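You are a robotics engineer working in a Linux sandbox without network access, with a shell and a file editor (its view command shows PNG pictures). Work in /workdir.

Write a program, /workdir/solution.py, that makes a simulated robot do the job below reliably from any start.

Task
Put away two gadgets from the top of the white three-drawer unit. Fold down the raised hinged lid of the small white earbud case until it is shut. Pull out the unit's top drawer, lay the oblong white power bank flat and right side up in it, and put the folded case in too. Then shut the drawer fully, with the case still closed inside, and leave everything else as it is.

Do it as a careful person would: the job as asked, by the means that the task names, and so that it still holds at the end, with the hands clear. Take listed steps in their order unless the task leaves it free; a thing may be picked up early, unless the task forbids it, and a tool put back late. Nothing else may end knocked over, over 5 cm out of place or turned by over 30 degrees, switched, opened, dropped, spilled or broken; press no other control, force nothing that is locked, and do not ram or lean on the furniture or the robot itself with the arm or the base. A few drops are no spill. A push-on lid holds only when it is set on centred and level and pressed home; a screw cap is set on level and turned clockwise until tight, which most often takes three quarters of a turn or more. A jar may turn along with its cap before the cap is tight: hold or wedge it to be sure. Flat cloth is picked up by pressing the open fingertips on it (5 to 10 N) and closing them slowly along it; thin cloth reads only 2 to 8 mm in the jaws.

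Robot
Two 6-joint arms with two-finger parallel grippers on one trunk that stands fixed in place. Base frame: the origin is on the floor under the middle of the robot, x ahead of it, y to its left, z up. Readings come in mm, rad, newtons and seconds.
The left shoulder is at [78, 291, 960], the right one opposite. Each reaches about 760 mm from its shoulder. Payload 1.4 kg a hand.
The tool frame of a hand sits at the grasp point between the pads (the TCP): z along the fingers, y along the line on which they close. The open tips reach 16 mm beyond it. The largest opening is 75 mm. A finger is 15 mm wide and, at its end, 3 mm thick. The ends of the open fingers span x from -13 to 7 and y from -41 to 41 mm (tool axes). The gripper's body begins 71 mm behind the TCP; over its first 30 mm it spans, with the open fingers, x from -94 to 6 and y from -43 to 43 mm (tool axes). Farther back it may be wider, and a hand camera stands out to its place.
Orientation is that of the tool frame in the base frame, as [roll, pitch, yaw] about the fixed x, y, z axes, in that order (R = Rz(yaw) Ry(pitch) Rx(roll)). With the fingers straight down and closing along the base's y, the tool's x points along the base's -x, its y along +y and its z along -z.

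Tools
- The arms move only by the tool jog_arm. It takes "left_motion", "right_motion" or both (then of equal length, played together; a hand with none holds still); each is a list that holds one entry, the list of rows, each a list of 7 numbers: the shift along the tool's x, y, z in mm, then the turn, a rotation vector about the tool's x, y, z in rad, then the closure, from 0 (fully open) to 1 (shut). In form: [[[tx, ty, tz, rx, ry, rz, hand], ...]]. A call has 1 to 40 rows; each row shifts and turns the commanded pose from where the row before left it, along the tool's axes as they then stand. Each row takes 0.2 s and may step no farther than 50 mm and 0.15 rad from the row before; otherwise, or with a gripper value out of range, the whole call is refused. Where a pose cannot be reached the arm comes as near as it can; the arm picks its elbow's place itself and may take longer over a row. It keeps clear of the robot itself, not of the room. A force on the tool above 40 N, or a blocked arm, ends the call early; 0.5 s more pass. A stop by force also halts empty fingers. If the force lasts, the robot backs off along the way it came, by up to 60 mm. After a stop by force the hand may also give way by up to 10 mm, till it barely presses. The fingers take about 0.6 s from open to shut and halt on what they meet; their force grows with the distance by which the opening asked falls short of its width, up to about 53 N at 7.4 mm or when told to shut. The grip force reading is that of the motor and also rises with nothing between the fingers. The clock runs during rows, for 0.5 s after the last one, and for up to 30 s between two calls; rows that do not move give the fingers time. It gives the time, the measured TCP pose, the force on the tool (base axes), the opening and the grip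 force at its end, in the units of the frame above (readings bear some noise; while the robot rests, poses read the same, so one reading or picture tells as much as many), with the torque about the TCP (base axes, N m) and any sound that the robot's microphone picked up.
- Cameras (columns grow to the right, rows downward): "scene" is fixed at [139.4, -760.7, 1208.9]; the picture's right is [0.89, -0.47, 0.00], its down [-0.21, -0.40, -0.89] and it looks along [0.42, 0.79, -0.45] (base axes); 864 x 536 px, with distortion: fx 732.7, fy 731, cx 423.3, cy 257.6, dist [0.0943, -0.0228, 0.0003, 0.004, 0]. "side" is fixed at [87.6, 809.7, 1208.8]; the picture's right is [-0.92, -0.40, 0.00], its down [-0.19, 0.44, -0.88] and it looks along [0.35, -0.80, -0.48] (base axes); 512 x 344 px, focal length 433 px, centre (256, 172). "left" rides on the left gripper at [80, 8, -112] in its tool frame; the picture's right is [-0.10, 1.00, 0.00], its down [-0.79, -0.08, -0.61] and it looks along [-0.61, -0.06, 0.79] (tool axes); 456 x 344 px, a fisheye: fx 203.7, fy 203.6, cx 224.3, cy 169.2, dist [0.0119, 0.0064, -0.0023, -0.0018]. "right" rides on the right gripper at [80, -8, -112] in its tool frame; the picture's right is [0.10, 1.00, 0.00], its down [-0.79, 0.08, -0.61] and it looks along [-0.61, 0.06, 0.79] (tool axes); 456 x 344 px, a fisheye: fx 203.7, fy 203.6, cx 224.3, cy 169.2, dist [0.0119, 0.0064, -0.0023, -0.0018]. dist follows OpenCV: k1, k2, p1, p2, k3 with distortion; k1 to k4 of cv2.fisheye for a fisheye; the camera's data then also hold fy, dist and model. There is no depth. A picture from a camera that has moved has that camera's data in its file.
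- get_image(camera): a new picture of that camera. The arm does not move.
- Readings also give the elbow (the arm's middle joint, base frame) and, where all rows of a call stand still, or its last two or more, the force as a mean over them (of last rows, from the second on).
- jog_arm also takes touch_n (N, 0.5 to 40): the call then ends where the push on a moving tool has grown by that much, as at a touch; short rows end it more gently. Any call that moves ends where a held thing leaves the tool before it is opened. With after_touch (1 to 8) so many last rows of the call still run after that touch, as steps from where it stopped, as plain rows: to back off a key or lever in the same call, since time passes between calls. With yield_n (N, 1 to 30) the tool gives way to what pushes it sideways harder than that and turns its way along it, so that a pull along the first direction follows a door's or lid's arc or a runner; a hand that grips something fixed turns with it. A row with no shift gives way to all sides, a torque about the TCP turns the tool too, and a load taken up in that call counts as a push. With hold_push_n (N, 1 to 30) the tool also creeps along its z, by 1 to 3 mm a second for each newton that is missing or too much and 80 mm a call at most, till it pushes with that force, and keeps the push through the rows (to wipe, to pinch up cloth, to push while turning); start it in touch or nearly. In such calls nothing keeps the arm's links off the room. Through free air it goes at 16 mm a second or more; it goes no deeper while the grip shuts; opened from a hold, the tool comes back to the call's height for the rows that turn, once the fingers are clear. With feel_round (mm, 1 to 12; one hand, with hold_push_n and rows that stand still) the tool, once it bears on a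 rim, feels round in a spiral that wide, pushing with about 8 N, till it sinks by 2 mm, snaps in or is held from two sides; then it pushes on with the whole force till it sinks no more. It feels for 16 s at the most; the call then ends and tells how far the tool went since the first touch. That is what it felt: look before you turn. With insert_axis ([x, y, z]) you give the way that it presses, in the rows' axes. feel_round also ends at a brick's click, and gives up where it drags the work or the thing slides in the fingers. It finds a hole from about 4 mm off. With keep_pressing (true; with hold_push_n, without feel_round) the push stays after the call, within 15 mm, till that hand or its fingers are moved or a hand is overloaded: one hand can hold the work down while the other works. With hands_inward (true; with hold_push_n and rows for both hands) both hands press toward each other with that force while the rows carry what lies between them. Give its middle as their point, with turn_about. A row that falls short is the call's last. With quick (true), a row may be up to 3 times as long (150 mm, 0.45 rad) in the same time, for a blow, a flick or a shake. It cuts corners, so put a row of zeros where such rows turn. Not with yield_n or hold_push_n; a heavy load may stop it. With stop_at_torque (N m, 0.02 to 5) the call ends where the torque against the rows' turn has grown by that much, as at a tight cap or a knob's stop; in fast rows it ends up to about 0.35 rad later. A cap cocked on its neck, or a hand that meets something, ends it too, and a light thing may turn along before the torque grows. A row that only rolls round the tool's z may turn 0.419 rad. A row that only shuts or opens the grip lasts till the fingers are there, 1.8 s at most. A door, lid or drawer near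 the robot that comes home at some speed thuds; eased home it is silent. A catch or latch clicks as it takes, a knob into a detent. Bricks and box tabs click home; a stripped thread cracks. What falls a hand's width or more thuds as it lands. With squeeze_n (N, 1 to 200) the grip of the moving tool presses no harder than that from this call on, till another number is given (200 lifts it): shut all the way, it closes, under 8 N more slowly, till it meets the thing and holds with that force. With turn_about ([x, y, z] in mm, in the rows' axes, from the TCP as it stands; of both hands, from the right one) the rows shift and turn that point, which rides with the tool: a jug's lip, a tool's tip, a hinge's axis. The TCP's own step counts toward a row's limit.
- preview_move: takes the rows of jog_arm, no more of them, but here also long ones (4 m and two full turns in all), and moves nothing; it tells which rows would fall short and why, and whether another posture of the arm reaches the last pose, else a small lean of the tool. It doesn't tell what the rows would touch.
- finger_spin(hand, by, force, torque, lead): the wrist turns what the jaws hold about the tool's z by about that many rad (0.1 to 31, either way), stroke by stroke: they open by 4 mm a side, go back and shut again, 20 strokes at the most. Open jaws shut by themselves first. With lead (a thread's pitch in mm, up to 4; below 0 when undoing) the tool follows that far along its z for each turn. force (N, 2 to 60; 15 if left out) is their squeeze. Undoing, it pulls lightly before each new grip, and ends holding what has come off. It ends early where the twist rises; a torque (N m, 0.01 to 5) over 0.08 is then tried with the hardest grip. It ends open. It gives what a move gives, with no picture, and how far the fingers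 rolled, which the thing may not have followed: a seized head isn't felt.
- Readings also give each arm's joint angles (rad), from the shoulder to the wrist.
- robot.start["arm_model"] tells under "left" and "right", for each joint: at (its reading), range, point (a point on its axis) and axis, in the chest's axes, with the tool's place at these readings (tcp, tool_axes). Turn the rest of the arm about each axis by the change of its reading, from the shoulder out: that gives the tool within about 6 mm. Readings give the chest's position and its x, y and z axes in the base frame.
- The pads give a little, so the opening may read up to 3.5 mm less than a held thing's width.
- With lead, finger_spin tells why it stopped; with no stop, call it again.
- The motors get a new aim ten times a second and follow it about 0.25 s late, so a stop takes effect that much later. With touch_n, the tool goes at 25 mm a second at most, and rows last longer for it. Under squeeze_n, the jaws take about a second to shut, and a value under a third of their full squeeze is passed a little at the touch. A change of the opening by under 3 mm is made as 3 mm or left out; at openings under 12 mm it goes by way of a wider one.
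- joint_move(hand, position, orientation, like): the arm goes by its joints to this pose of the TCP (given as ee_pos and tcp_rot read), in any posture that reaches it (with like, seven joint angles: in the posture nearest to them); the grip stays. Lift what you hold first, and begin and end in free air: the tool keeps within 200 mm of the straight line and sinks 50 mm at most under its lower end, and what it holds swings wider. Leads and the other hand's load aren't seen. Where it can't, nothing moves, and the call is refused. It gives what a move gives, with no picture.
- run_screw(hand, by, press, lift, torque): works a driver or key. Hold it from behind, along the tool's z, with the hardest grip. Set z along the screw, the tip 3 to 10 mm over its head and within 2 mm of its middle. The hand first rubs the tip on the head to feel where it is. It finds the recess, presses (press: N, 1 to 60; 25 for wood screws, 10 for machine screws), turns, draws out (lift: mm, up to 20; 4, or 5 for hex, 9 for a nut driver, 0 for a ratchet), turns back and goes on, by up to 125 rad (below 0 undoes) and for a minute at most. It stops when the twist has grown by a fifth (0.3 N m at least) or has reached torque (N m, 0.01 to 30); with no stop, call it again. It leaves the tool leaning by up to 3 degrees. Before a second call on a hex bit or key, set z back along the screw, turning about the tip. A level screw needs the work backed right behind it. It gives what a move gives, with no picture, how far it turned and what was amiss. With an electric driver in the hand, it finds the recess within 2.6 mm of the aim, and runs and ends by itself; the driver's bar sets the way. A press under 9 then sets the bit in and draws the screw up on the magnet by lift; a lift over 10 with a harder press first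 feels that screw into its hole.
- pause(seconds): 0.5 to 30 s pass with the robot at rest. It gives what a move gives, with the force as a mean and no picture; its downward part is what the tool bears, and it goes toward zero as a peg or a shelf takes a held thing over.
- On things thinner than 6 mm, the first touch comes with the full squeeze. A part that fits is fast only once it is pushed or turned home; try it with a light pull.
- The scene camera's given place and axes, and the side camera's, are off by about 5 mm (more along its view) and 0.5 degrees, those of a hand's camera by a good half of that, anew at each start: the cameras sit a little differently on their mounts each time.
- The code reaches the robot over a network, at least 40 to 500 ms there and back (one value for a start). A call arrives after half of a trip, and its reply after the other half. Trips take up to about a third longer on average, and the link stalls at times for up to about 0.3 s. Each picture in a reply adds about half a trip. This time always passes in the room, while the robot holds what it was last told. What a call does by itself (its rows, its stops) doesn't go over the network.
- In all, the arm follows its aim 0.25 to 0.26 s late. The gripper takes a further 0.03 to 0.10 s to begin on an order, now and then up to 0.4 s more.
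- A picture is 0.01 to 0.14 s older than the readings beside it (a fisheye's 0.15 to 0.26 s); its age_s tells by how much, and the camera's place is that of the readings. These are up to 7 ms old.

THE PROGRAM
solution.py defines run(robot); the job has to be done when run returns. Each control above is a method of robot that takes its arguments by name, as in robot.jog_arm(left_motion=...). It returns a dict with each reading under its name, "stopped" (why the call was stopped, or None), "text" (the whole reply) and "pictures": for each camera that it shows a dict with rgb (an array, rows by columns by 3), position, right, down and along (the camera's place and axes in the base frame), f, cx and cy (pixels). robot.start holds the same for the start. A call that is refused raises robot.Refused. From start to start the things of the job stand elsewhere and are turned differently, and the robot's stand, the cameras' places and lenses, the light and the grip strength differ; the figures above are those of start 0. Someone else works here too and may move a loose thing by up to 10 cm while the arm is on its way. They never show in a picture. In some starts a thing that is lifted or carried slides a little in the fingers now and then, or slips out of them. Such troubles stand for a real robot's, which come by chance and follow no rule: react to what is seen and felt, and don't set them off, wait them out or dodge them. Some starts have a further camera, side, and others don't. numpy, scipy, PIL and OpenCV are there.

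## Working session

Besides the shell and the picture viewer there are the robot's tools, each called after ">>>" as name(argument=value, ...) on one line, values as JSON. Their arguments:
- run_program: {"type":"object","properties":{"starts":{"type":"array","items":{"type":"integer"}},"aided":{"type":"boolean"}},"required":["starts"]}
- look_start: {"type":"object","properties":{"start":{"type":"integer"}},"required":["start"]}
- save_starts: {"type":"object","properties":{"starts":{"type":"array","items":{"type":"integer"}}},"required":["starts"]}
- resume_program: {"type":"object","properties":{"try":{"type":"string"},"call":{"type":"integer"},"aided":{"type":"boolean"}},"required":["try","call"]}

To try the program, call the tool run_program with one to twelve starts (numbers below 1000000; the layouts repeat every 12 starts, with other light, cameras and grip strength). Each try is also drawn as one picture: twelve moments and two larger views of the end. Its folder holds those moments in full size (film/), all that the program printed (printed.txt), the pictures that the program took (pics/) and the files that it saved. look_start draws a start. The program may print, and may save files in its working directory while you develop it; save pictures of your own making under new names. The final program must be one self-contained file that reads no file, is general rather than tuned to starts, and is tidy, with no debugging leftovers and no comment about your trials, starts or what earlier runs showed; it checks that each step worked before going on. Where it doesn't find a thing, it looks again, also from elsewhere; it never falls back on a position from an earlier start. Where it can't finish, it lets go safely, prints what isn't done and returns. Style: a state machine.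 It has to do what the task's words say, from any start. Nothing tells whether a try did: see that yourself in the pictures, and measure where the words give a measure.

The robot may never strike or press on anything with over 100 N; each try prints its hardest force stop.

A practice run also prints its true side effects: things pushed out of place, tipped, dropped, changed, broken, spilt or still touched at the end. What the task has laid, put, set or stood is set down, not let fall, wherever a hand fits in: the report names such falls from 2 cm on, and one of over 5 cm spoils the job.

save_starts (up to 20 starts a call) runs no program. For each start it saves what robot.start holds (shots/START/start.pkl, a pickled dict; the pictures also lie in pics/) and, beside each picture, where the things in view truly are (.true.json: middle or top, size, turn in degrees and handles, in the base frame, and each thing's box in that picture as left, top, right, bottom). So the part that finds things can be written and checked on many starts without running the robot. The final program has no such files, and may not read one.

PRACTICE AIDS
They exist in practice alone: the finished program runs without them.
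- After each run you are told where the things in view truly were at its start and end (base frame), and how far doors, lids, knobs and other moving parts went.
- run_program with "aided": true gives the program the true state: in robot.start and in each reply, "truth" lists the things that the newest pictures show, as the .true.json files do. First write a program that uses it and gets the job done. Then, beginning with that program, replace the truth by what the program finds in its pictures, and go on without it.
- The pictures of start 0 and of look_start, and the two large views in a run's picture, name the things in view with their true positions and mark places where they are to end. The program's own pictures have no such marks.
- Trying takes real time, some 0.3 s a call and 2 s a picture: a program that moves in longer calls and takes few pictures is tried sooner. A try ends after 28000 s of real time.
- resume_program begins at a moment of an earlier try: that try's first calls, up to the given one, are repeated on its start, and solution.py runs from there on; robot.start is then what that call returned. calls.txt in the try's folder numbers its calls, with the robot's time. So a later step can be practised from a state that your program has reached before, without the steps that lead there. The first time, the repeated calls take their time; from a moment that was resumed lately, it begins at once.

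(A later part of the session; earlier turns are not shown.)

```bash
cd /workdir && cat src/h_job.py
```

```text
# ---------------------------------------------------------------- the job

class State(Enum):
    FIND_UNIT = auto()
    SURVEY = auto()
    FOLD_LID = auto()
    OPEN_DRAWER = auto()
    OPEN_WIDER = auto()
    DRAW_NEAR = auto()
    PICK = auto()
    TURN_OVER = auto()
    LAY = auto()
    SHUT_DRAWER = auto()
    RECOVER = auto()
    GIVE_UP = auto()
    FINISH = auto()
    END = auto()


MOST_TRIES = {State.FIND_UNIT: 3, State.SURVEY: 40, State.FOLD_LID: 6, State.OPEN_DRAWER: 6, State.OPEN_WIDER: 2,
              State.DRAW_NEAR: 9, State.PICK: 20, State.TURN_OVER: 5, State.LAY: 10, State.SHUT_DRAWER: 6,
              State.RECOVER: 16}

# Poses from which the left hand looks over the unit (x, y, z, yaw, lean); the right one's are mirrored
VIEWPOINTS = [(-130, 50, 860, -0.25, 0.21), (-40, 20, 865, 0.0, 0.52),
              (-120, -40, 840, -0.1, 0.05), (-70, 130, 840, -0.6, 0.4)]


class Job:
    """The state machine. Each step ends in SURVEY, which looks at what has come of it and picks the next one."""

    def __init__(self, robot):
        self.robot = robot
        self.arms = [Arm(robot, name) for name in ('left', 'right')]
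        self.eyes = Eyes(robot, self.arms)
        self.bank = Gadget('power bank', BANK)
        self.case = Gadget('earbud case', CASE, lid=rad(100))
        self.gadgets = self.bank, self.case
        self.busy = None            # the arm at work; the other one is parked
        self.gadget = None          # the gadget to be stowed next
        self.grasp = None           # how it is held, while it is
        self.place = None           # where it is to go
        self.packed = False         # both gadgets have been seen to lie in the drawer as they should
        self.tries, self.losses = Counter(), 0

    def run(self):
        state = State.FIND_UNIT
        while state is not State.END:
            self.tries[state] += 1
            if self.tries[state] > MOST_TRIES.get(state, 1):
                state = State.GIVE_UP
            try:
                state = getattr(self, state.name.lower())()
            except (Trouble, self.robot.Refused, np.linalg.LinAlgError) as trouble:
                print(f'{state.name}: {trouble}')
                if state in (State.GIVE_UP, State.FINISH):
                    state = State.END
                else:
                    self.losses += isinstance(trouble, Lost)
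                    state = State.RECOVER if self.losses < 2 else State.GIVE_UP

    def others(self, gadget):
        return [other.box for other in self.gadgets if other is not gadget and other.frame is not None]

    # getting about

    def rise(self, arm):
        """Go up to the safe height, along a line close by that leaves the hand room."""
        here = arm.pose
        if SAFE_Z - here[2, 3] > 100:
            _, foot, head = arm.shaft(shifted(here, Z * 50), unit_boxes(self.eyes.slide))
            arm.glide(shifted(here, Z * 20), foot, head, step=20)
        elif SAFE_Z - here[2, 3] > 10:
            arm.glide(arm.within_reach(shifted(here, Z * (SAFE_Z - here[2, 3]))), step=25)

    def park(self, arm):
        if not arm.parked:
            self.rise(arm)
            arm.swing(FOLDED)
            arm.swing(PARKED)

    def engage(self, arm):
        """Make room for this arm, and turn it toward the work."""
        if self.busy is not arm:
            self.park(self.arms[arm is self.arms[0]])
            self.busy = arm
        if arm.parked:
            arm.swing(FOLDED)

    def travel(self, arm, goal):
        """Go to a pose from above, fingers open; deep in the drawer, to the nearest one that leaves room."""
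        if arm.last_look is None:
            self.look_over(arm)
        self.engage(arm)
        self.rise(arm)
        if goal[2, 3] < TUB_Z:
            goal = arm.shaft(goal, unit_boxes(self.eyes.slide))[1]
        arm.closure = 0.0
        arm.swing_to(shifted(goal, Z * max(SAFE_Z - goal[2, 3], 0)))
        if goal[2, 3] < TUB_Z:
            self.eyes.look(arm)
        if norm(arm.miss(goal)) > 15:
            arm.glide(goal, step=25)

    # looking

    def glance(self, arm):
        """A picture from the drawn-in hand, which is safe to take before the unit is found."""
        self.engage(arm)
        arm.swing(FOLDED)
        arm.rest()
        view = self.eyes.picture(arm.name)
        view.blank_gripper(arm.mount, arm.opening)
        return view

    def look_over(self, arm, viewpoints=VIEWPOINTS):
        """A picture from the first viewpoint, or from the next ones while the hand has not yet seen the unit."""
        self.engage(arm)
        self.rise(arm)
        for x, y, z, yaw, lean in viewpoints:
            arm.swing_to(pose((x, y * arm.side, z), hand_axes(yaw * arm.side, lean)))
            view = self.eyes.look(arm)
            if arm.last_look is not None:
                return view
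        raise Trouble(f'the {arm.name} hand does not see the unit')

    def find_gadgets(self, first_view):
        """Find both gadgets, looking from further places and with the other hand while one is missing."""
        this, other = self.busy, self.arms[self.busy is self.arms[0]]
        places = [(arm, VIEWPOINTS[k:]) for arm in (this, other) for k in range(len(VIEWPOINTS))][1:]
        views, fixed, missing = [first_view], self.eyes.look_fixed(), list(self.gadgets)
        while missing:
            gadget = missing[0]
            if self.eyes.find(gadget, views[-3:] + fixed):
                missing.pop(0)
            elif places:
                views.append(self.look_over(*places.pop(0)))
                fixed = self.eyes.look_fixed()
            else:
                raise Lost(f'the {gadget.name} is nowhere to be seen')

    def watch(self, arm, gadget, limit):
        """Look at the gadget from close by; the plan is off if it has moved by more than the limit.

        If it does not show, the plan is off too, unless that has happened before and a survey has then found it here.
        """
        before, view = replace(gadget, shaded=True), self.eyes.look(arm)
        if not self.eyes.believe(gadget, self.eyes.search_near([before], [view]), 5):
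            before, gadget.overlooked = gadget.overlooked, before
        if before is None or gadget.apart(before) > limit:
            raise Trouble(f'the {gadget.name} is not where it was')

    # states

    def find_unit(self):
        """Look for the unit with the fixed cameras, then with the hands' cameras too, then with those alone."""
        pictures, tries = self.robot.start['pictures'], self.tries[State.FIND_UNIT]
        views = {name: View(pictures[name]) for name in ('scene', 'side') if name in pictures and tries < 3}
        views.update({arm.name: self.glance(arm) for arm in self.arms if tries > 1})
        self.eyes.find_unit(views)
        self.engage(self.arms[1])
        return State.SURVEY

    def survey(self):
        """Look at the drawer, the lid and the gadgets, and choose the first step that is not yet done."""
        eyes = self.eyes
        view = self.look_over(self.busy)
        if self.packed:
            return State.FINISH if eyes.slide < SHUT_SLIDE else State.SHUT_DRAWER
        if eyes.slide < WIDE_SLIDE and any(gadget.in_drawer for gadget in self.gadgets):
            return State.OPEN_DRAWER
        self.find_gadgets(view)
        if self.case.lid:
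            return State.FOLD_LID
        if eyes.slide < WIDE_SLIDE:
            return State.OPEN_DRAWER
        for self.gadget in self.gadgets:
            if not (self.gadget.laid and self.gadget.in_drawer):
                return State.PICK
        self.packed = True
        return State.SHUT_DRAWER

    def fold_lid(self):
        """Draw the lid over with the fingertips, and press it down."""
        case = self.case
        arm, axes = plan_fold(self.arms, case, unit_boxes(self.eyes.slide) + self.others(case))

        def behind():
            return shifted(lid_stroke(case, axes, [case.lid])[0], 9 * case.frame[:3, 0] + 8 * Z)

        self.travel(arm, arm.drawn_in(behind(), 50, 45))
        self.watch(arm, case, 20)
        arm.grip(FOLD_OPENING)
        arm.glide(arm.drawn_in(behind(), 22, 28))
        self.watch(arm, case, 12)
        arm.enter(behind(), Z * 18, 7)
        arm.glide(*lid_stroke(case, axes, np.linspace(case.lid, 0, 11)), step=5, free=False)
        arm.press(-Z, 4, 14)
        arm.glide(shifted(arm.pose, Z * 35), step=10, free=False)
        arm.grip(FULL_OPENING)
        return State.SURVEY

    def move_drawer(self, ends):
        """Take hold of the drawer and slide it to the first of the ends that an arm reaches well."""
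        eyes = self.eyes
        start = eyes.slide
        arm, first, last, end = plan_stroke(self.arms, start, ends)

        def at_handhold(back):
            return shifted(first, X * (start - eyes.slide - 1.5)) @ pose(-Z * back)

        self.travel(arm, at_handhold(80))
        eyes.doubt(6)                   # from afar the two edges of the front are easily mixed up
        eyes.look(arm)
        arm.grip(BAR_OPENING)
        arm.glide(at_handhold(32))
        eyes.look(arm)
        eyes.doubt(10)                  # from here on the hand may move the drawer
        arm.enter(at_handhold(0), -28 * first[:3, 2], 5)
        arm.grip(0, squeeze_n=12)
        if not 4 < arm.opening < 15:
            raise Trouble('the fingers have no hold of the drawer')
        before = arm.pose
        try:
            arm.glide(last, step=9, free=False)
            if end == 0:
                arm.press(X, 9, 60)
            elif end > start:
                arm.press(-X, 12, arm.miss(last)[0] - 4)
        finally:
            self.drawer_moved(before[0, 3] - arm.pose[0, 3])
        arm.relax()
        arm.grip(BAR_OPENING)
        arm.glide(arm.pose @ pose(-Z * 60), step=10, free=False)
        arm.grip(FULL_OPENING)
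        eyes.look(arm)
        return State.SURVEY

    def drawer_moved(self, by):
        self.eyes.slide, self.eyes.slide_doubt = self.eyes.slide + by, 8.0
        for gadget in self.gadgets:
            if gadget.in_drawer:
                gadget.frame = shifted(gadget.frame, -X * by)

    def open_drawer(self):
        return self.move_drawer(np.arange(230, 120 if self.eyes.slide < 100 else WIDE_SLIDE, -10))

    def open_wider(self):
        """Make room for the hand round a gadget that has fallen into the drawer."""
        return self.move_drawer([FULL_SLIDE])

    def shut_drawer(self):
        return self.move_drawer([0, 120] if self.eyes.slide > 150 else [0])

    def draw_near(self):
        """Slide a gadget that cannot be picked up where it lies to a better place."""
        gadget = self.gadget
        gadget.misses = 0
        try:
            drag = plan_shift(self.arms, gadget, self.eyes.slide, self.others(gadget))
        except OutOfReach:
            if not gadget.in_drawer:
                raise
            print(f'Not done: laying the {gadget.name} down. It has fallen into the drawer where no hand fits in.')
            gadget.laid = True
            return State.SURVEY
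        arm = drag.arm
        inward, dip = (0, gadget.size[2] - 8) if gadget.in_drawer else (45, 20)
        self.travel(arm, arm.drawn_in(gadget.frame @ drag.hook, inward, 55))
        self.watch(arm, gadget, 25)
        arm.grip(drag.opening)
        hook = gadget.frame @ drag.hook
        arm.enter(shifted(hook, Z * 12), Z * 20, 7)
        gadget.hooks += (hook,)
        arm.glide(*shifted(hook, np.array([-Z * dip, drag.way - Z * dip, 0.9 * drag.way + Z * 16])), step=5, free=False)
        arm.glide(shifted(hook if gadget.in_drawer else arm.pose, Z * 30), step=10, free=False)
        self.rise(arm)
        arm.grip(FULL_OPENING)
        gadget.frame = drag.end
        return State.SURVEY

    def pick(self):
        """Grip the gadget in a way that also lets the hand set it down in the drawer."""
        gadget = self.gadget
        gadget.misses += 1
        if gadget.misses > 3:
            return State.DRAW_NEAR
        try:
            grasp, self.place = plan_stow(self.arms, gadget, self.eyes.slide, self.others(gadget))
        except OutOfReach:
            cramped = gadget.in_drawer and self.eyes.slide < FULL_SLIDE - 12
            may_try = self.tries[State.OPEN_WIDER] < MOST_TRIES[State.OPEN_WIDER]
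            return State.OPEN_WIDER if cramped and may_try else State.DRAW_NEAR
        arm = grasp.arm

        def above(height):
            return shifted(gadget.frame @ grasp.approach, Z * height)

        self.travel(arm, arm.drawn_in(above(HIGH_HOVER), 0 if gadget.in_drawer else 25, 0))
        self.watch(arm, gadget, 25)
        arm.grip(grasp.opening)
        arm.glide(above(HOVER + 15), above(HOVER))
        self.watch(arm, gadget, 12)
        arm.enter(above(0), Z * (HOVER - 5), 4.5)
        arm.grip(0, squeeze_n=30)
        if not grasp.holds:
            raise Trouble(f'the {gadget.name} is not in the fingers')
        self.grasp, gadget.laid, gadget.misses = grasp, False, 0
        return State.TURN_OVER if gadget.face_down else State.LAY

    def turn_over(self):
        """Hold the power bank lightly by one end, and let the edge of the top swing it round in the fingers."""
        arm = self.grasp.arm
        entry, *sweep = plan_turn(self.grasp, self.eyes.slide, self.others(self.bank))
        self.rise(arm)
        arm.swing_to(shifted(entry, Z * (SAFE_Z - entry[2, 3])))
        self.check_hold()
        arm.glide(entry, step=15)
        self.check_hold()
        arm.grip(0, squeeze_n=5)
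        arm.glide(*sweep, step=5, free=False)
        if norm(arm.miss(sweep[-1])) > 18:
            raise Trouble('the hand has not come over the edge of the top')
        self.bank.frame = pose(carry(sweep[-1], FINGERTIP) - 25 * X, about(Z, np.pi / 2))
        self.set_down(30)
        return State.SURVEY

    def lay(self):
        """Carry the held gadget to its place and set it down."""
        gadget, grasp = self.gadget, self.grasp
        arm, goal = grasp.arm, self.place @ grasp.hold
        aloft = shifted(goal, Z * (HOVER if gadget.in_drawer else CARRY_Z - FLOOR_Z))
        arm.glide(shifted(arm.pose, Z * (aloft[2, 3] - arm.pose[2, 3])), step=8, free=False)
        self.check_hold()
        arm.glide(aloft, step=15)
        self.check_hold()
        if not gadget.in_drawer:
            arm.glide(shifted(goal, Z * 25), step=15)
            self.check_hold()
        arm.glide(shifted(goal, Z * 4), step=5, free=False)
        self.set_down(30)
        gadget.frame, gadget.laid, gadget.fallen = self.place, not gadget.on_edge, gadget.standing
        return State.SURVEY

    def check_hold(self):
        self.eyes.look(self.grasp.arm)
        if not self.grasp.holds:
            raise Trouble(f'the {self.gadget.name} has slipped out of the fingers')

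    def set_down(self, limit):
        """Lower the held gadget till it is borne, and let go of it."""
        arm = self.grasp.arm
        if not arm.press(-Z, 4, limit):
            raise Trouble(f'nothing bears the {self.gadget.name}')
        arm.relax()
        arm.grip(self.grasp.opening)
        self.grasp = None
        arm.glide(shifted(arm.pose, Z * 35), step=10, free=False)
        self.rise(arm)
        arm.grip(FULL_OPENING)

    def recover(self):
        """Go on with a gadget that is still held; otherwise free the hand and look again."""
        if all(arm.last_look is None for arm in self.arms):
            return State.FIND_UNIT
        arm = self.busy
        arm.relax()
        if self.grasp and self.grasp.holds:
            return State.TURN_OVER if self.gadget.face_down else State.LAY
        if self.grasp:
            self.grasp, self.gadget.fallen = None, True
        self.eyes.doubt(3)
        arm.grip(min(max(arm.opening + 14, BAR_OPENING), FULL_OPENING))
        self.rise(arm)
        arm.grip(FULL_OPENING)
        return State.SURVEY

    def give_up(self):
        """Tell what is not done, and set down what is held."""
        steps = [('folding the lid shut', not self.case.lid)]
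        steps += [(f'laying the {each.name} in the drawer', each.laid and each.in_drawer) for each in self.gadgets]
        print('Not done:', ', '.join([step for step, done in steps if not done] + ['shutting the drawer fully']) + '.')
        if self.grasp and self.grasp.holds:
            self.set_down(self.busy.pose[2, 3] - FLOOR_Z)
        return State.FINISH

    def finish(self):
        if self.busy:
            self.busy.closure = 0.0
            self.park(self.busy)
        return State.END


def run(robot):
    Job(robot).run()
```

```bash
cd /workdir && cat src/f_plan.py
```

```text
# ---------------------------------------------------------------- plans

def hand_axes(yaw, lean, cant=0.0):
    """With no yaw the fingers close along y, lean toward +x and cant toward +y."""
    return about(Z, yaw) @ about(X, cant) @ about(Y, -np.asarray(lean)) @ DOWN


def tip_poses(points, axes):
    return pose(points - axes @ FINGERTIP, axes)


def cheapest(options, what):
    """The plan of least cost among (cost, plan) pairs."""
    cost, plan = min(options, key=lambda option: option[0], default=(np.inf, None))
    if not np.isfinite(cost):
        raise OutOfReach(f'no arm can {what}')
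    return plan


def lid_stroke(case, axes, angles):
    """Tool poses that draw the lid along: first the fingers' edge bears on its rim, then the tips on its face."""
    axes = case.frame[:3, :3].T @ axes
    lean = np.arctan2(axes[..., 0, 2], -axes[..., 2, 2])
    poses = []
    for angle in angles:
        over_rim = np.clip((angle + lean - np.pi / 2) / 0.2 + 0.5, 0, 1)[..., None]
        on_lid = carry(lid_frame(angle), (-CASE[0], 0, LID_THICKNESS)) + (1 - over_rim) * 14 * lid_frame(angle)[:3, 0]
        on_finger = np.array([7.0, 0.0, 16.0]) - over_rim * 14 * Z
        poses.append(case.frame @ pose(on_lid - (axes @ on_finger[..., None])[..., 0], axes))
    return np.array(poses)


def plan_fold(arms, case, boxes):
    """The arm, the hand's axes and the way behind the lid."""
    yaw, lean = grid(rad(np.arange(-180, 180, 15)), rad(np.arange(0, 56, 5)))
    axes, options = hand_axes(case.yaw + yaw, lean), []
    stroke = lid_stroke(case, axes, [case.lid, 0])
    stroke[0, :, :3, 3] += 10 * case.frame[:3, 0] + 6 * Z
    for arm in arms:
        cost = arm.strain(stroke, FOLD_OPENING, boxes).sum(0) + 6 * np.sin(yaw) ** 2 + lean ** 2
        options.append((cost.min(), (arm, axes[cost.argmin()])))
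    return cheapest(options, 'reach behind the lid')


def plan_stroke(arms, start, ends):
    """The arm that moves the drawer, the hand's first and last pose, and where the drawer ends."""
    lean, cant = grid(rad(np.arange(-20, 46, 5)), rad(np.arange(-10, 36, 5)))
    change = np.subtract.outer(lean, lean) ** 2 + np.subtract.outer(cant, cant) ** 2
    options = []
    for arm, side, handhold in product(arms, (-1, 1), HANDHOLDS):
        def strain(slide):
            poses = pose(handhold - X * slide, hand_axes(side * np.pi / 2, lean, -side * cant))
            cost = arm.strain(np.array([poses, poses @ pose(-Z * 40), poses @ pose(-Z * 80)]), 0, []).max(0)
            cost += arm.strain(poses, BAR_OPENING, unit_boxes(slide), 6)
            return poses, cost + lean ** 2 + (cant ** 2 if handhold is BAR else 5 + 30 * cant ** 2)

        first, first_cost = strain(start)
        for rank, end in enumerate(ends if np.isfinite(first_cost).any() else ()):
            last, last_cost = strain(end)
            cost = np.add.outer(first_cost, last_cost) + 5 * change + rank
            i, k = np.unravel_index(cost.argmin(), cost.shape)
            options.append((cost[i, k], (arm, first[i], last[k], end)))
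    return cheapest(options, 'move the drawer')


@dataclass
class Grasp:
    arm: Arm
    approach: np.ndarray    # the tool's pose in the gadget's frame before the fingers close
    hold: np.ndarray        # the same once the pads have squared the gadget
    width: float
    opening: float

    @property
    def holds(self):
        return abs(self.arm.opening - self.width + 1) < 5


def gap_to(boxes, points):
    """The least distance from each set of points to any of the boxes."""
    return np.min([np.full(points.shape[:-1], np.inf), *(box.distance(points) for box in boxes)], (0, -1))


def span(width, skew):
    """The opening at which the fingers meet a gadget that lies askew between them."""
    return width / np.cos(skew) + 15 * np.abs(np.tan(skew))


def fingertips(poses, opening):
    """Points on the outside of the fingers, first those at their very ends."""
    points = np.array([(x, y, z) for x, z in ((7, 16), (-6, 16), (7, 0), (-17, 0)) for y in (-3, 3)], float)
    return carry(poses, points + np.multiply.outer(opening, np.sign(points) * Y / 2))


def rank_grasps(arms, gadget, slide, others):
    """The best grasps that can be reached, each with its cost."""
    options = []
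    for arm, quarter in product(arms, range(4)):
        width, length = gadget.size[1 - quarter % 2], gadget.size[quarter % 2]
        skews = rad(np.arange(-42, 43, 6) if gadget.in_drawer else np.arange(-24, 25, 6))
        skews = skews[span(width, skews) < FULL_OPENING - 12]
        if not len(skews):
            continue
        alongs = np.array([-0.2] if gadget.face_down else [-0.15, 0, 0.15]) * length
        skew, lean, along = grid(skews, rad(np.arange(-25, 56, 5)), alongs)
        opening = np.minimum(np.maximum(span(width, skew) + 18, width + 28), FULL_OPENING)
        points = np.outer(along + 4 * np.tan(lean), about(Z, quarter * np.pi / 2) @ X) + max(gadget.size[2] - 19, 3) * Z
        approaches, holds = (tip_poses(points, hand_axes(quarter * np.pi / 2 + off, lean)) for off in (skew, 0 * skew))
        poses = gadget.frame @ approaches
        cost = crowding(gap_to(others, fingertips(poses, opening)), 4, 15)
        lifted = shifted(poses, Z * (HIGH_HOVER if gadget.in_drawer else 45))
        cost += arm.strain(np.array([poses, lifted]), opening, unit_boxes(slide) + others).max(0)
        cost += 1.5 * np.abs(poses[:, 0, 1]) + (skew / rad(15)) ** 2 + lean ** 2 + (6 * along / length) ** 2
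        ranks = np.argsort(cost)[:np.isfinite(cost).sum()]
        best_of_each_lean = ranks[np.sort(np.unique(lean[ranks], return_index=True)[1])]
        options += [(cost[k], Grasp(arm, approaches[k], holds[k], width, opening[k])) for k in best_of_each_lean[:3]]
    return sorted(options, key=lambda option: option[0])[:9]


def plan_lay(grasp, gadget, slide, others):
    """The cost and the gadget's frame at the best place on the drawer's floor."""
    tilts = rad((-26, 26) if gadget.on_edge else [0])       # leant over so far, it settles flat as the fingers open
    xs, ys = -slide / 2 + np.arange(-24, 25, 12), np.arange(-120, 121, 20)
    x, y, yaw, tilt = grid(xs, ys, rad(np.arange(0, 360, 15)), tilts)
    frames = pose(np.c_[x, y, FLOOR_Z + np.abs(np.sin(tilt)) * gadget.size[0] / 2], about(Z, yaw) @ about(Y, tilt))
    corners = carry(frames, gadget.corners)
    gap = np.min([-corners[..., 0], corners[..., 0] + slide - TUB_X, INNER_HALF - np.abs(corners[..., 1])], (0, 2))
    cost = crowding(np.minimum(gap, gap_to(others, corners)), 20, 55)
    cost += 0.3 * np.abs((yaw - gadget.yaw + np.pi) % (2 * np.pi) - np.pi) + np.abs(y - gadget.frame[1, 3]) / 200
    if all(box.frame[2, 3] > SLAB_Z for box in others):     # the middle, which both arms reach, is left to the other
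        cost += 8 * np.maximum(1 - np.abs(y - 10) / 130, 0)
    cost += 16 * (norm(frames[:, :3, 3] - gadget.frame[:3, 3]) < 70)      # a fallen one is laid afresh, at a new place
    boxes, goals = unit_boxes(slide) + others, frames @ grasp.hold
    cost += grasp.arm.strain(goals, grasp.opening, boxes, 35)
    best = np.argsort(cost)[:150]
    if gadget.in_drawer:
        tool = gadget.frame @ grasp.approach
        routes = shifted(np.stack([between(tool, goal, (0.25, 0.5, 0.75, 1)) for goal in goals[best]], 1), Z * HOVER)
    else:
        routes = np.array([shifted(goals[best], Z * height) for height in np.linspace(60, CARRY_Z - FLOOR_Z, 8)])
    cost = cost[best] + 2 * grasp.arm.strain(routes, grasp.opening, boxes, 35).max(0)
    return cost.min(), frames[best[cost.argmin()]]


def plan_stow(arms, gadget, slide, others):
    """A grasp of the gadget, and the place in the drawer at which that grasp can set it down."""
    options = []
    for cost, grasp in rank_grasps(arms, gadget, slide, others):
        tool = gadget.frame @ grasp.approach
        if gadget.in_drawer:
            cost += 0.5 * grasp.arm.shaft(shifted(tool, Z * HIGH_HOVER), unit_boxes(slide))[0]
        if np.isfinite(cost):
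            more, frame = plan_lay(grasp, gadget, slide, others)
            options.append((cost + 0.5 * more, (grasp, frame)))
        if gadget.in_drawer and not gadget.on_edge:         # where there is no other place for it
            options.append((cost + 30, (grasp, tool @ inverse(grasp.hold))))
    return cheapest(options, f'take the {gadget.name} to the drawer')


def plan_turn(grasp, slide, others):
    """Tool poses that lead the free end of the held power bank under the top, then up and over its front edge."""
    y, low_lean, high_lean = grid(np.arange(-140, 141, 20), rad(np.arange(10, 46, 5)), rad(np.arange(35, 51, 5)))
    raised = 0.8 * BANK[1] * np.maximum(np.sin(low_lean - np.arccos(-grasp.hold[2, 2])), 0)
    stations = ((-100, SLAB_Z - 25 - raised, low_lean), (-35, SLAB_Z - 25 - raised, low_lean),
                (-28, TOP_Z + 42, low_lean), (35, TOP_Z + 40, high_lean), (70, TOP_Z + 8, high_lean))
    poses = np.array([tip_poses(np.stack(np.broadcast_arrays(x, y, z), -1), hand_axes(0, lean))
                      for x, z, lean in stations])
    cost = grasp.arm.strain(poses, grasp.width, unit_boxes(slide) + others).sum(0) + np.abs(y) / 200
    cost += crowding(gap_to(others, fingertips(poses[-1], grasp.opening)), 15, 50)
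    return cheapest(zip(cost, poses.swapaxes(0, 1)), 'turn the power bank over')


def ways_to_better_places(gadget, slide, others):
    """Short, free ways along which the gadget could be slid to where the arms reach well, each with its cost."""
    if gadget.in_drawer:
        places = grid(-slide / 2 + np.arange(-20, 41, 20), np.arange(-75, 76, 25), [FLOOR_Z]).T
    else:
        places = grid(NEAR_X + np.array([0, 20, 40]), np.arange(-120, 121, 20), [TOP_Z]).T
    ways = (places - gadget.frame[:3, 3]) * (1, 1, 0)
    stages = np.multiply.outer(np.linspace(0.4, 1, 4), ways)
    gaps = gap_to(others, carry(gadget.frame, gadget.corners) + stages[:, :, None])
    askew = np.abs(normed(ways) @ gadget.frame[:3, :2]).min(1)
    cost = crowding(gaps.min(0), 2, 8) + crowding(gaps[-1], 2, 20) + crowding(norm(ways), 20, 30) + 8 * askew ** 2
    if gadget.in_drawer:
        cost += norm(ways) / 100 + np.abs(places[:, 1]) / 50
    else:
        cost += places[:, 0] * (75 + np.abs(ways[:, 1])) / 1500     # other things stand at the back
    return [(cost[k], ways[k]) for k in np.argsort(cost)[:min(np.isfinite(cost).sum(), 10)]]


@dataclass
class Drag:
    arm: Arm
    opening: float
    hook: np.ndarray        # the tool's pose in the gadget's frame, the fingertips over its rear edge
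    way: np.ndarray
    end: np.ndarray         # the gadget's frame afterwards


def plan_drag(arms, gadget, way, aside, slide, others):
    """How to slide the gadget along the way, pushing so far off its middle, to where it can be stowed."""
    across = np.abs(way @ gadget.frame[:3, :2]).argmax()
    rear = -np.sign(way @ gadget.frame[:3, across]) * gadget.frame[:3, across]
    lever = aside * gadget.size[1 - across] * np.cross(Z, rear)
    spin = np.clip(np.cross(lever, way) / (lever @ lever + 24 ** 2), -0.8, 0.8)
    end = shifted(gadget.frame @ nudge(np.r_[NONE, spin]), way - np.cross(spin, lever))
    plan_stow(arms, replace(gadget, frame=end), slide, others)
    if gadget.in_drawer:
        opening, on_top = 0.0, np.linspace(12 - gadget.size[across], -12, 3)
        ranges = np.arange(-165, 181, 15), np.arange(-20, 51, 10), np.arange(-30, 31, 10), (*on_top, 6)
    else:
        opening = FOLD_OPENING
        ranges = np.arange(-90, 91, 15), np.arange(10, 51, 5), [0], (-18, -10, -4, 3, 10)
    yaw, lean, cant, beyond = grid(*map(rad, ranges[:3]), ranges[3])
    poses = tip_poses(carry(gadget.frame, Z * (gadget.size[2] - 6)) + lever, hand_axes(yaw, lean, cant))
    behind = ((fingertips(poses, opening)[:, :4] - gadget.frame[:3, 3]) @ rear).min(1) - gadget.size[across] / 2
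    poses, boxes, options = shifted(poses, np.outer(beyond - behind, rear)), unit_boxes(slide) + others, []
    barred = gadget.in_drawer & (beyond < 0) & (lean > rad(35))         # so steep, the fingertips skid on its top
    for hook in gadget.hooks:
        step = inverse(hook) @ poses
        barred |= (norm(step[:, :3, 3]) < 25) & (norm(turn_vector(step[:, :3, :3])) < 0.4)
    stages = np.array([shifted(poses, by) for by in (Z * 30, NONE, way, way + Z * 16)])
    for arm in arms:
        cost = arm.strain(stages, opening, boxes, 18).max(0) + np.where(barred, np.inf, 0)
        cost += crowding(gap_to(boxes, fingertips(poses, opening)), 2, 5) + lean ** 2 + cant ** 2
        cost -= np.maximum(beyond, -18) / 3 + 2 * np.cos(yaw - np.arctan2(rear[1], rear[0])) * (opening > 0)
        hook = poses[cost.argmin()]
        if gadget.in_drawer and np.isfinite(cost.min()):
            cost += arm.shaft(shifted(hook, Z * 55), boxes)[0]
        options.append((cost.min(), Drag(arm, opening, inverse(gadget.frame) @ hook, way, end)))
    return cheapest(options, f'reach behind the {gadget.name}')


def plan_shift(arms, gadget, slide, others):
    """The best drag that brings the gadget within reach."""
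    choices = product(ways_to_better_places(gadget, slide, others), (0, -0.3, 0.3))
    for (_, way), aside in sorted(choices, key=lambda choice: choice[0][0] + 6 * abs(choice[1])):
        with suppress(OutOfReach):
            return plan_drag(arms, gadget, way, aside, slide, others)
    raise OutOfReach(f'no arm can move the {gadget.name} to a better place')
```

```bash
cd /workdir && cat src/d_arm.py
```

```text
# ---------------------------------------------------------------- arms

JOINTS = [0, 1, 3, 4, 5, 6]
FRICTION = np.array([4, 11, 10, 10, 6, 5]) / 1000       # a joint comes to rest about so far short of its aim
STRAIGHT = np.array([0, 0, 0.58, 0, 0, 0])              # a nearly straight elbow does not hold its place
FOLDED = np.array([0.6, -0.2, 2.35, 0.55, 1.57, 0])     # drawn in, so that it sweeps little room as it turns aside
PARKED = np.r_[-0.2, FOLDED[1:]]
FLEX = np.r_[[1.5] * 3, [rad(0.3)] * 3]                 # error of the tool that differs from look to look


class Arm:
    """One arm: its kinematics, the errors of its readings as the camera shows them, and its moves."""

    def __init__(self, robot, name):
        self.robot, self.name, self.side = robot, name, 1 if name == 'left' else -1
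        start, model = robot.start, robot.start['arm_model'][name]
        chest = pose(start['chest position'], np.array(start['chest axes'], float).T)
        self.zero, self.limits = np.array(model['at'])[JOINTS], np.array(model['range'])[JOINTS]
        self.points = carry(chest, np.array(model['point'])[JOINTS])
        self.axes = normed(np.array(model['axis'])[JOINTS] @ chest[:3, :3].T)
        self.tool = chest @ pose(model['tcp'], Rotation.from_matrix(np.array(model['tool_axes']).T).as_matrix())
        tool = pose(start[name + '_ee_pos'], Rotation.from_euler('xyz', start[name + '_tcp_rot']).as_matrix())
        self.given_mount = inverse(tool) @ View(start['pictures'][name]).pose
        self.base = pose()                              # the robot's base in the unit's frame
        self.errors = np.zeros(15)                      # joint offsets, shift of the base, flex at the tool
        self.spread = variances(rad([1.5, 2.5, 3, 4, 4, 3]), [14] * 3, FLEX)
        self.mount_errors = np.zeros(6), variances([2.5] * 3, [rad(0.3)] * 3)
        self.last_look = None                           # the tool's pose at the last look that fitted
        self.lags = np.array([-FRICTION, FRICTION])     # of each joint after a move down or up
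        self.heading = np.zeros(6)
        self.closure = 0.0
        self.adrift = False                             # a row fell short, so the commanded pose is in doubt
        self.read(start)
        self.aim = self.angles.copy()                   # joint angles of the commanded pose

    def read(self, reply):
        self.reply = reply
        self.angles = np.array(reply[self.name + '_joint angles'])[JOINTS]
        self.opening = reply[self.name + '_opening']

    # kinematics

    def chain(self, angles, errors=None):
        """The tool's pose, a point on each joint's axis, and the axes."""
        errors = self.errors if errors is None else errors
        spins = turn((angles + errors[:6] - self.zero)[..., None] * self.axes)
        frame, points, axes = np.broadcast_to(shifted(self.base, errors[6:9]), angles.shape[:-1] + (4, 4)), [], []
        for k, (point, axis) in enumerate(zip(self.points, self.axes)):
            points.append(frame[..., :3, :3] @ point + frame[..., :3, 3])
            axes.append(frame[..., :3, :3] @ axis)
            frame = frame @ pose(point - spins[..., k, :, :] @ point, spins[..., k, :, :])
        return frame @ self.tool @ nudge(errors[9:15]), np.stack(points, -2), np.stack(axes, -2)

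    @property
    def pose(self):
        return self.chain(self.angles)[0]

    @property
    def parked(self):
        return np.abs(self.angles - PARKED).max() < 0.2

    @property
    def mount(self):
        return self.given_mount @ nudge(self.mount_errors[0])

    def drawn_in(self, poses, inward, up):
        """Poses moved level toward the shoulder, and up."""
        way = normed((carry(self.base, self.points[1]) - poses[..., :3, 3]) * (1, 1, 0))
        return shifted(poses, way * inward + Z * up)

    def within_reach(self, goal):
        """The pose, drawn in as far as the joints need it."""
        poses = self.drawn_in(goal, np.arange(0, 201, 10)[:, None], 0)
        return poses[np.argmax(self.solve(poses)[1] > 0.02)]

    def solve(self, goals, seed=None):
        """Joint angles for tool poses, and the room that each leaves to the joints' limits (below 0: out of reach)."""
        seed = np.array([0.5, 1.0, 1.3, 0.3, 1.57, 0.0]) if seed is None else seed
        angles = np.broadcast_to(seed, (len(goals), 6)).copy()
        active, miss = np.arange(len(goals)), np.zeros(len(goals))
        for _ in range(25):
            tool, points, axes = self.chain(angles[active])
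            place, goal = tool[:, :3, 3], goals[active]
            error = np.hstack([goal[:, :3, 3] - place, 200 * turn_vector(goal[:, :3, :3] @ tool[:, :3, :3].mT)])
            slopes = np.concatenate([np.cross(axes, place[:, None] - points), 200 * axes], -1)
            step = np.linalg.solve(slopes @ slopes.mT + 20 * np.eye(6), slopes @ error[..., None])[..., 0]
            step /= np.maximum(1, np.abs(step).max(1, keepdims=True) / 0.4)
            angles[active], miss[active] = np.clip(angles[active] + step, *self.limits.T), norm(error)
            active = active[miss[active] > 0.2]
            if not len(active):
                break
        room = np.minimum(angles - self.limits[:, 0] - STRAIGHT, self.limits[:, 1] - angles).min(1)
        return angles, np.where(miss < 1, room, -1)

    def spheres(self, angles, opening):
        """Balls that cover the hand, but for its fingertips, and the forearm."""
        hand = [(x, 8 * self.side, -119, radius, 0) for x, radius in ((88, 21), (45, 9), (15, 9))]
        hand += [(-44, 0, -122, 36, 0), (-44, 0, -175, 34, 0)]
        for s in (-1, 1):
            hand += [(-3, s * 7, -30, 10, s), (-3, s * 12, -58, 11, s), (-45, s * 5, -42, 8, s),
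                     (-85, s * 11, -66, 12, s), (-80, s * 30, -86, 15, 0), (-8, s * 30, -86, 15, 0)]
        hand = np.array(hand, float)                    # place, radius, and the finger that it moves with
        tool, points, axes = self.chain(angles)
        elbow, wrist, motor = points[..., 2, :], points[..., 3, :], points[..., 4, :]
        rise = np.cross(normed(wrist - elbow), axes[..., 2, :])
        outward = axes[..., 4, :] * np.sign(dot(axes[..., 4, :], motor - points[..., 5, :]))[..., None]
        arm = [motor + 24 * outward, wrist]
        arm += [elbow + (wrist - elbow) * k + rise * 50 * (1 - k) for k in (0.25, 0.5, 0.75)]
        centres = carry(tool, hand[:, :3] + np.multiply.outer(opening, np.outer(hand[:, 4], Y / 2)))
        return np.concatenate([centres, np.stack(arm, -2)], -2), np.r_[hand[:, 3], 46, 42, 36, 36, 36]

    def clearance(self, angles, opening, boxes):
        centres, radii = self.spheres(angles, opening)
        boxes = [*boxes, Box(*PLATFORM, shifted(self.base, self.errors[6:9]))]
        return np.min([(box.distance(centres) - radii).min(-1) for box in boxes], 0)

    def strain(self, poses, opening, boxes, margin=25.0):
        """A cost for tool poses, which grows near the joints' limits and near the boxes."""
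        angles, room = self.solve(poses.reshape(-1, 4, 4))
        clearance = self.clearance(angles.reshape(poses.shape[:-2] + (6,)), opening, boxes)
        return crowding(room.reshape(clearance.shape), 0.04, 0.3) + crowding(clearance, 0.3 * margin, margin)

    def shaft(self, low, boxes):
        """The cost, the foot and the head of a roomy upright line that leads from beside a pose to the safe height."""
        asides = grid(np.arange(-70, 51, 10), np.arange(-60, 61, 15), [0]).T
        lines = shifted(low, asides + np.linspace(0, SAFE_Z - low[2, 3], 9)[:, None, None] * Z)
        cost = self.strain(lines, FULL_OPENING, boxes).max(0)
        best = np.argmin(np.minimum(cost, 20) + norm(asides) / 40)
        return cost[best], *lines[[0, -1], best]

    # moves

    def jog(self, aims, **options):
        """Command the joint angles one after the other, as rows of tool steps."""
        frames = self.chain(np.vstack([self.aim, aims]), 0 * self.errors)[0]
        rows = []
        for a, b in zip(frames, frames[1:]):
            whole = inverse(a) @ b
            count = int(max(norm(whole[:3, 3]) / 45, norm(turn_vector(whole[:3, :3])) / 0.14)) + 1
            way = between(a, b, np.linspace(0, 1, count + 1))
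            rows += [[*step[:3, 3].tolist(), *turn_vector(step[:3, :3]).tolist(), self.closure]
                     for step in inverse(way[:-1]) @ way[1:]]
        for first in range(0, len(rows), 40):
            self.read(self.robot.jog_arm(**{self.name + '_motion': [rows[first:first + 40]]}, **options))
            self.adrift |= any('out of reach' in key for key in self.reply)
            if self.reply['stopped']:
                self.aim = self.angles.copy()
                raise Trouble(f'the {self.name} arm was stopped: {self.reply["stopped"]}')
        self.aim = np.array(aims[-1])

    def follow(self, path, free=True):
        """Pass through joint angles, each aimed beyond by what friction will hold back."""
        if free and self.adrift:
            self.anchor()
        aims, last = [], self.angles
        for angles in path:
            self.heading = np.where(np.abs(angles - last) > 0.0015, np.sign(angles - last), self.heading)
            last = np.where(np.abs(angles - last) > 0.0015, angles, last)
            aims.append(angles + self.lags.mean(0) + self.heading * np.diff(self.lags, axis=0)[0] / 2)
        start = self.angles
        self.jog(np.clip(aims, *self.limits.T))
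        if free and not self.adrift and self.angles[2] > STRAIGHT[2] + 0.1:
            for k in np.flatnonzero((self.angles - start) * self.heading > 0.004):
                row = int(self.heading[k] > 0)
                self.lags[row, k] += 0.35 * np.clip(self.aim[k] - self.angles[k] - self.lags[row, k], -0.012, 0.012)

    def track(self, goals, step):
        """Joint angles along straight lines through tool poses, about a step (mm) apart and slower at the ends."""
        goals = np.array([self.pose, *goals])
        lengths = [max(norm(b[:3, 3] - a[:3, 3]), 250 * norm(turn_vector(a[:3, :3].T @ b[:3, :3])), 0.1)
                   for a, b in zip(goals, goals[1:])]
        marks = np.r_[0, np.cumsum(lengths)]
        places = np.interp(eased(marks[-1] / step) * marks[-1], marks, np.arange(len(goals)))
        poses = [between(goals[k], goals[k + 1], [s - k])[0] for s in places for k in [min(int(s), len(goals) - 2)]]
        angles, room = self.solve(np.array(poses), self.angles)
        if room.min() < -0.25:
            raise Trouble(f'the {self.name} arm cannot reach along the way')
        return angles

    def glide(self, *goals, step=12.0, free=True):
        self.follow(self.track(goals, step), free)

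    def anchor(self):
        """Command the pose that the arm is at, in the robot's own terms."""
        reply, self.aim, self.adrift = self.reply, self.angles.copy(), False
        self.read(self.robot.joint_move(hand=self.name, position=list(reply[self.name + '_ee_pos']),
                                        orientation=list(reply[self.name + '_tcp_rot']),
                                        like=list(reply[self.name + '_joint angles'])))

    def swing(self, angles):
        """Go to joint angles by turning the joints evenly."""
        way = angles - self.angles
        if np.abs(way).max() > 0.03:
            self.follow(self.angles + np.outer(eased(np.abs(way * (1.5, 1.5, 1.3, 1, 1, 0.8)).max() / 0.11), way))

    def swing_to(self, goal):
        self.swing(self.solve(self.within_reach(goal)[None])[0][0])

    def miss(self, goal):
        return carry(self.pose, FINGERTIP) - carry(goal, FINGERTIP)

    def enter(self, goal, back, tolerance):
        """Come to a pose in a straight line from so far back; try again, aimed off by the miss, if it misses."""
        aim = goal
        for _ in range(3):
            if self.adrift:
                self.anchor()
            self.glide(shifted(aim, back), aim, step=6, free=False)
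            if norm(self.miss(goal)) < tolerance:
                return
            aim = shifted(aim, -np.clip(0.6 * self.miss(goal), -4, 4))
            self.glide(shifted(self.pose, 1.3 * back), step=8, free=False)
        raise Trouble(f'the {self.name} hand does not get to its place')

    def press(self, way, behind, limit):
        """Creep on till something holds the hand back by so many mm, and tell whether it did."""
        start, stride = self.pose, 3.5
        step = self.solve(shifted(start, way * stride)[None], self.angles)[0][0] - self.angles
        for asked in np.arange(stride, limit + stride, stride):
            self.jog(np.clip(self.aim + np.outer((0.25, 0.5, 0.75, 1), step), *self.limits.T))
            if asked - dot(carry(self.pose, FINGERTIP) - carry(start, FINGERTIP), way) > behind:
                return True
        return False

    def relax(self):
        """Stop pushing on whatever the hand touches."""
        aim = self.angles + self.lags.mean(0)
        self.jog([(self.aim + aim) / 2, aim])

    def grip(self, opening, **options):
        self.closure = float(np.clip(1 - opening / FULL_OPENING, 0, 1))
        self.jog([self.aim] * 2, **options)

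    def rest(self):
        for _ in range(4):
            before = self.pose
            self.read(self.robot.pause(seconds=0.5))
            if norm(self.miss(before)) < 1.5:
                return


def crowding(room, least, ample):
    """A cost that is nil with ample room and infinite with too little."""
    return np.where(room > least, 4 * np.maximum(1 - room / ample, 0) ** 2, np.inf)


def eased(steps):
    """Shares of a way, in about so many even steps, that start and end slowly."""
    even = max(int(np.ceil(steps - 1.6)), 0)
    sizes = np.r_[0.4, np.ones(even), 0.6, 0.3, 0.1]
    return np.cumsum(sizes) / sizes.sum()
```

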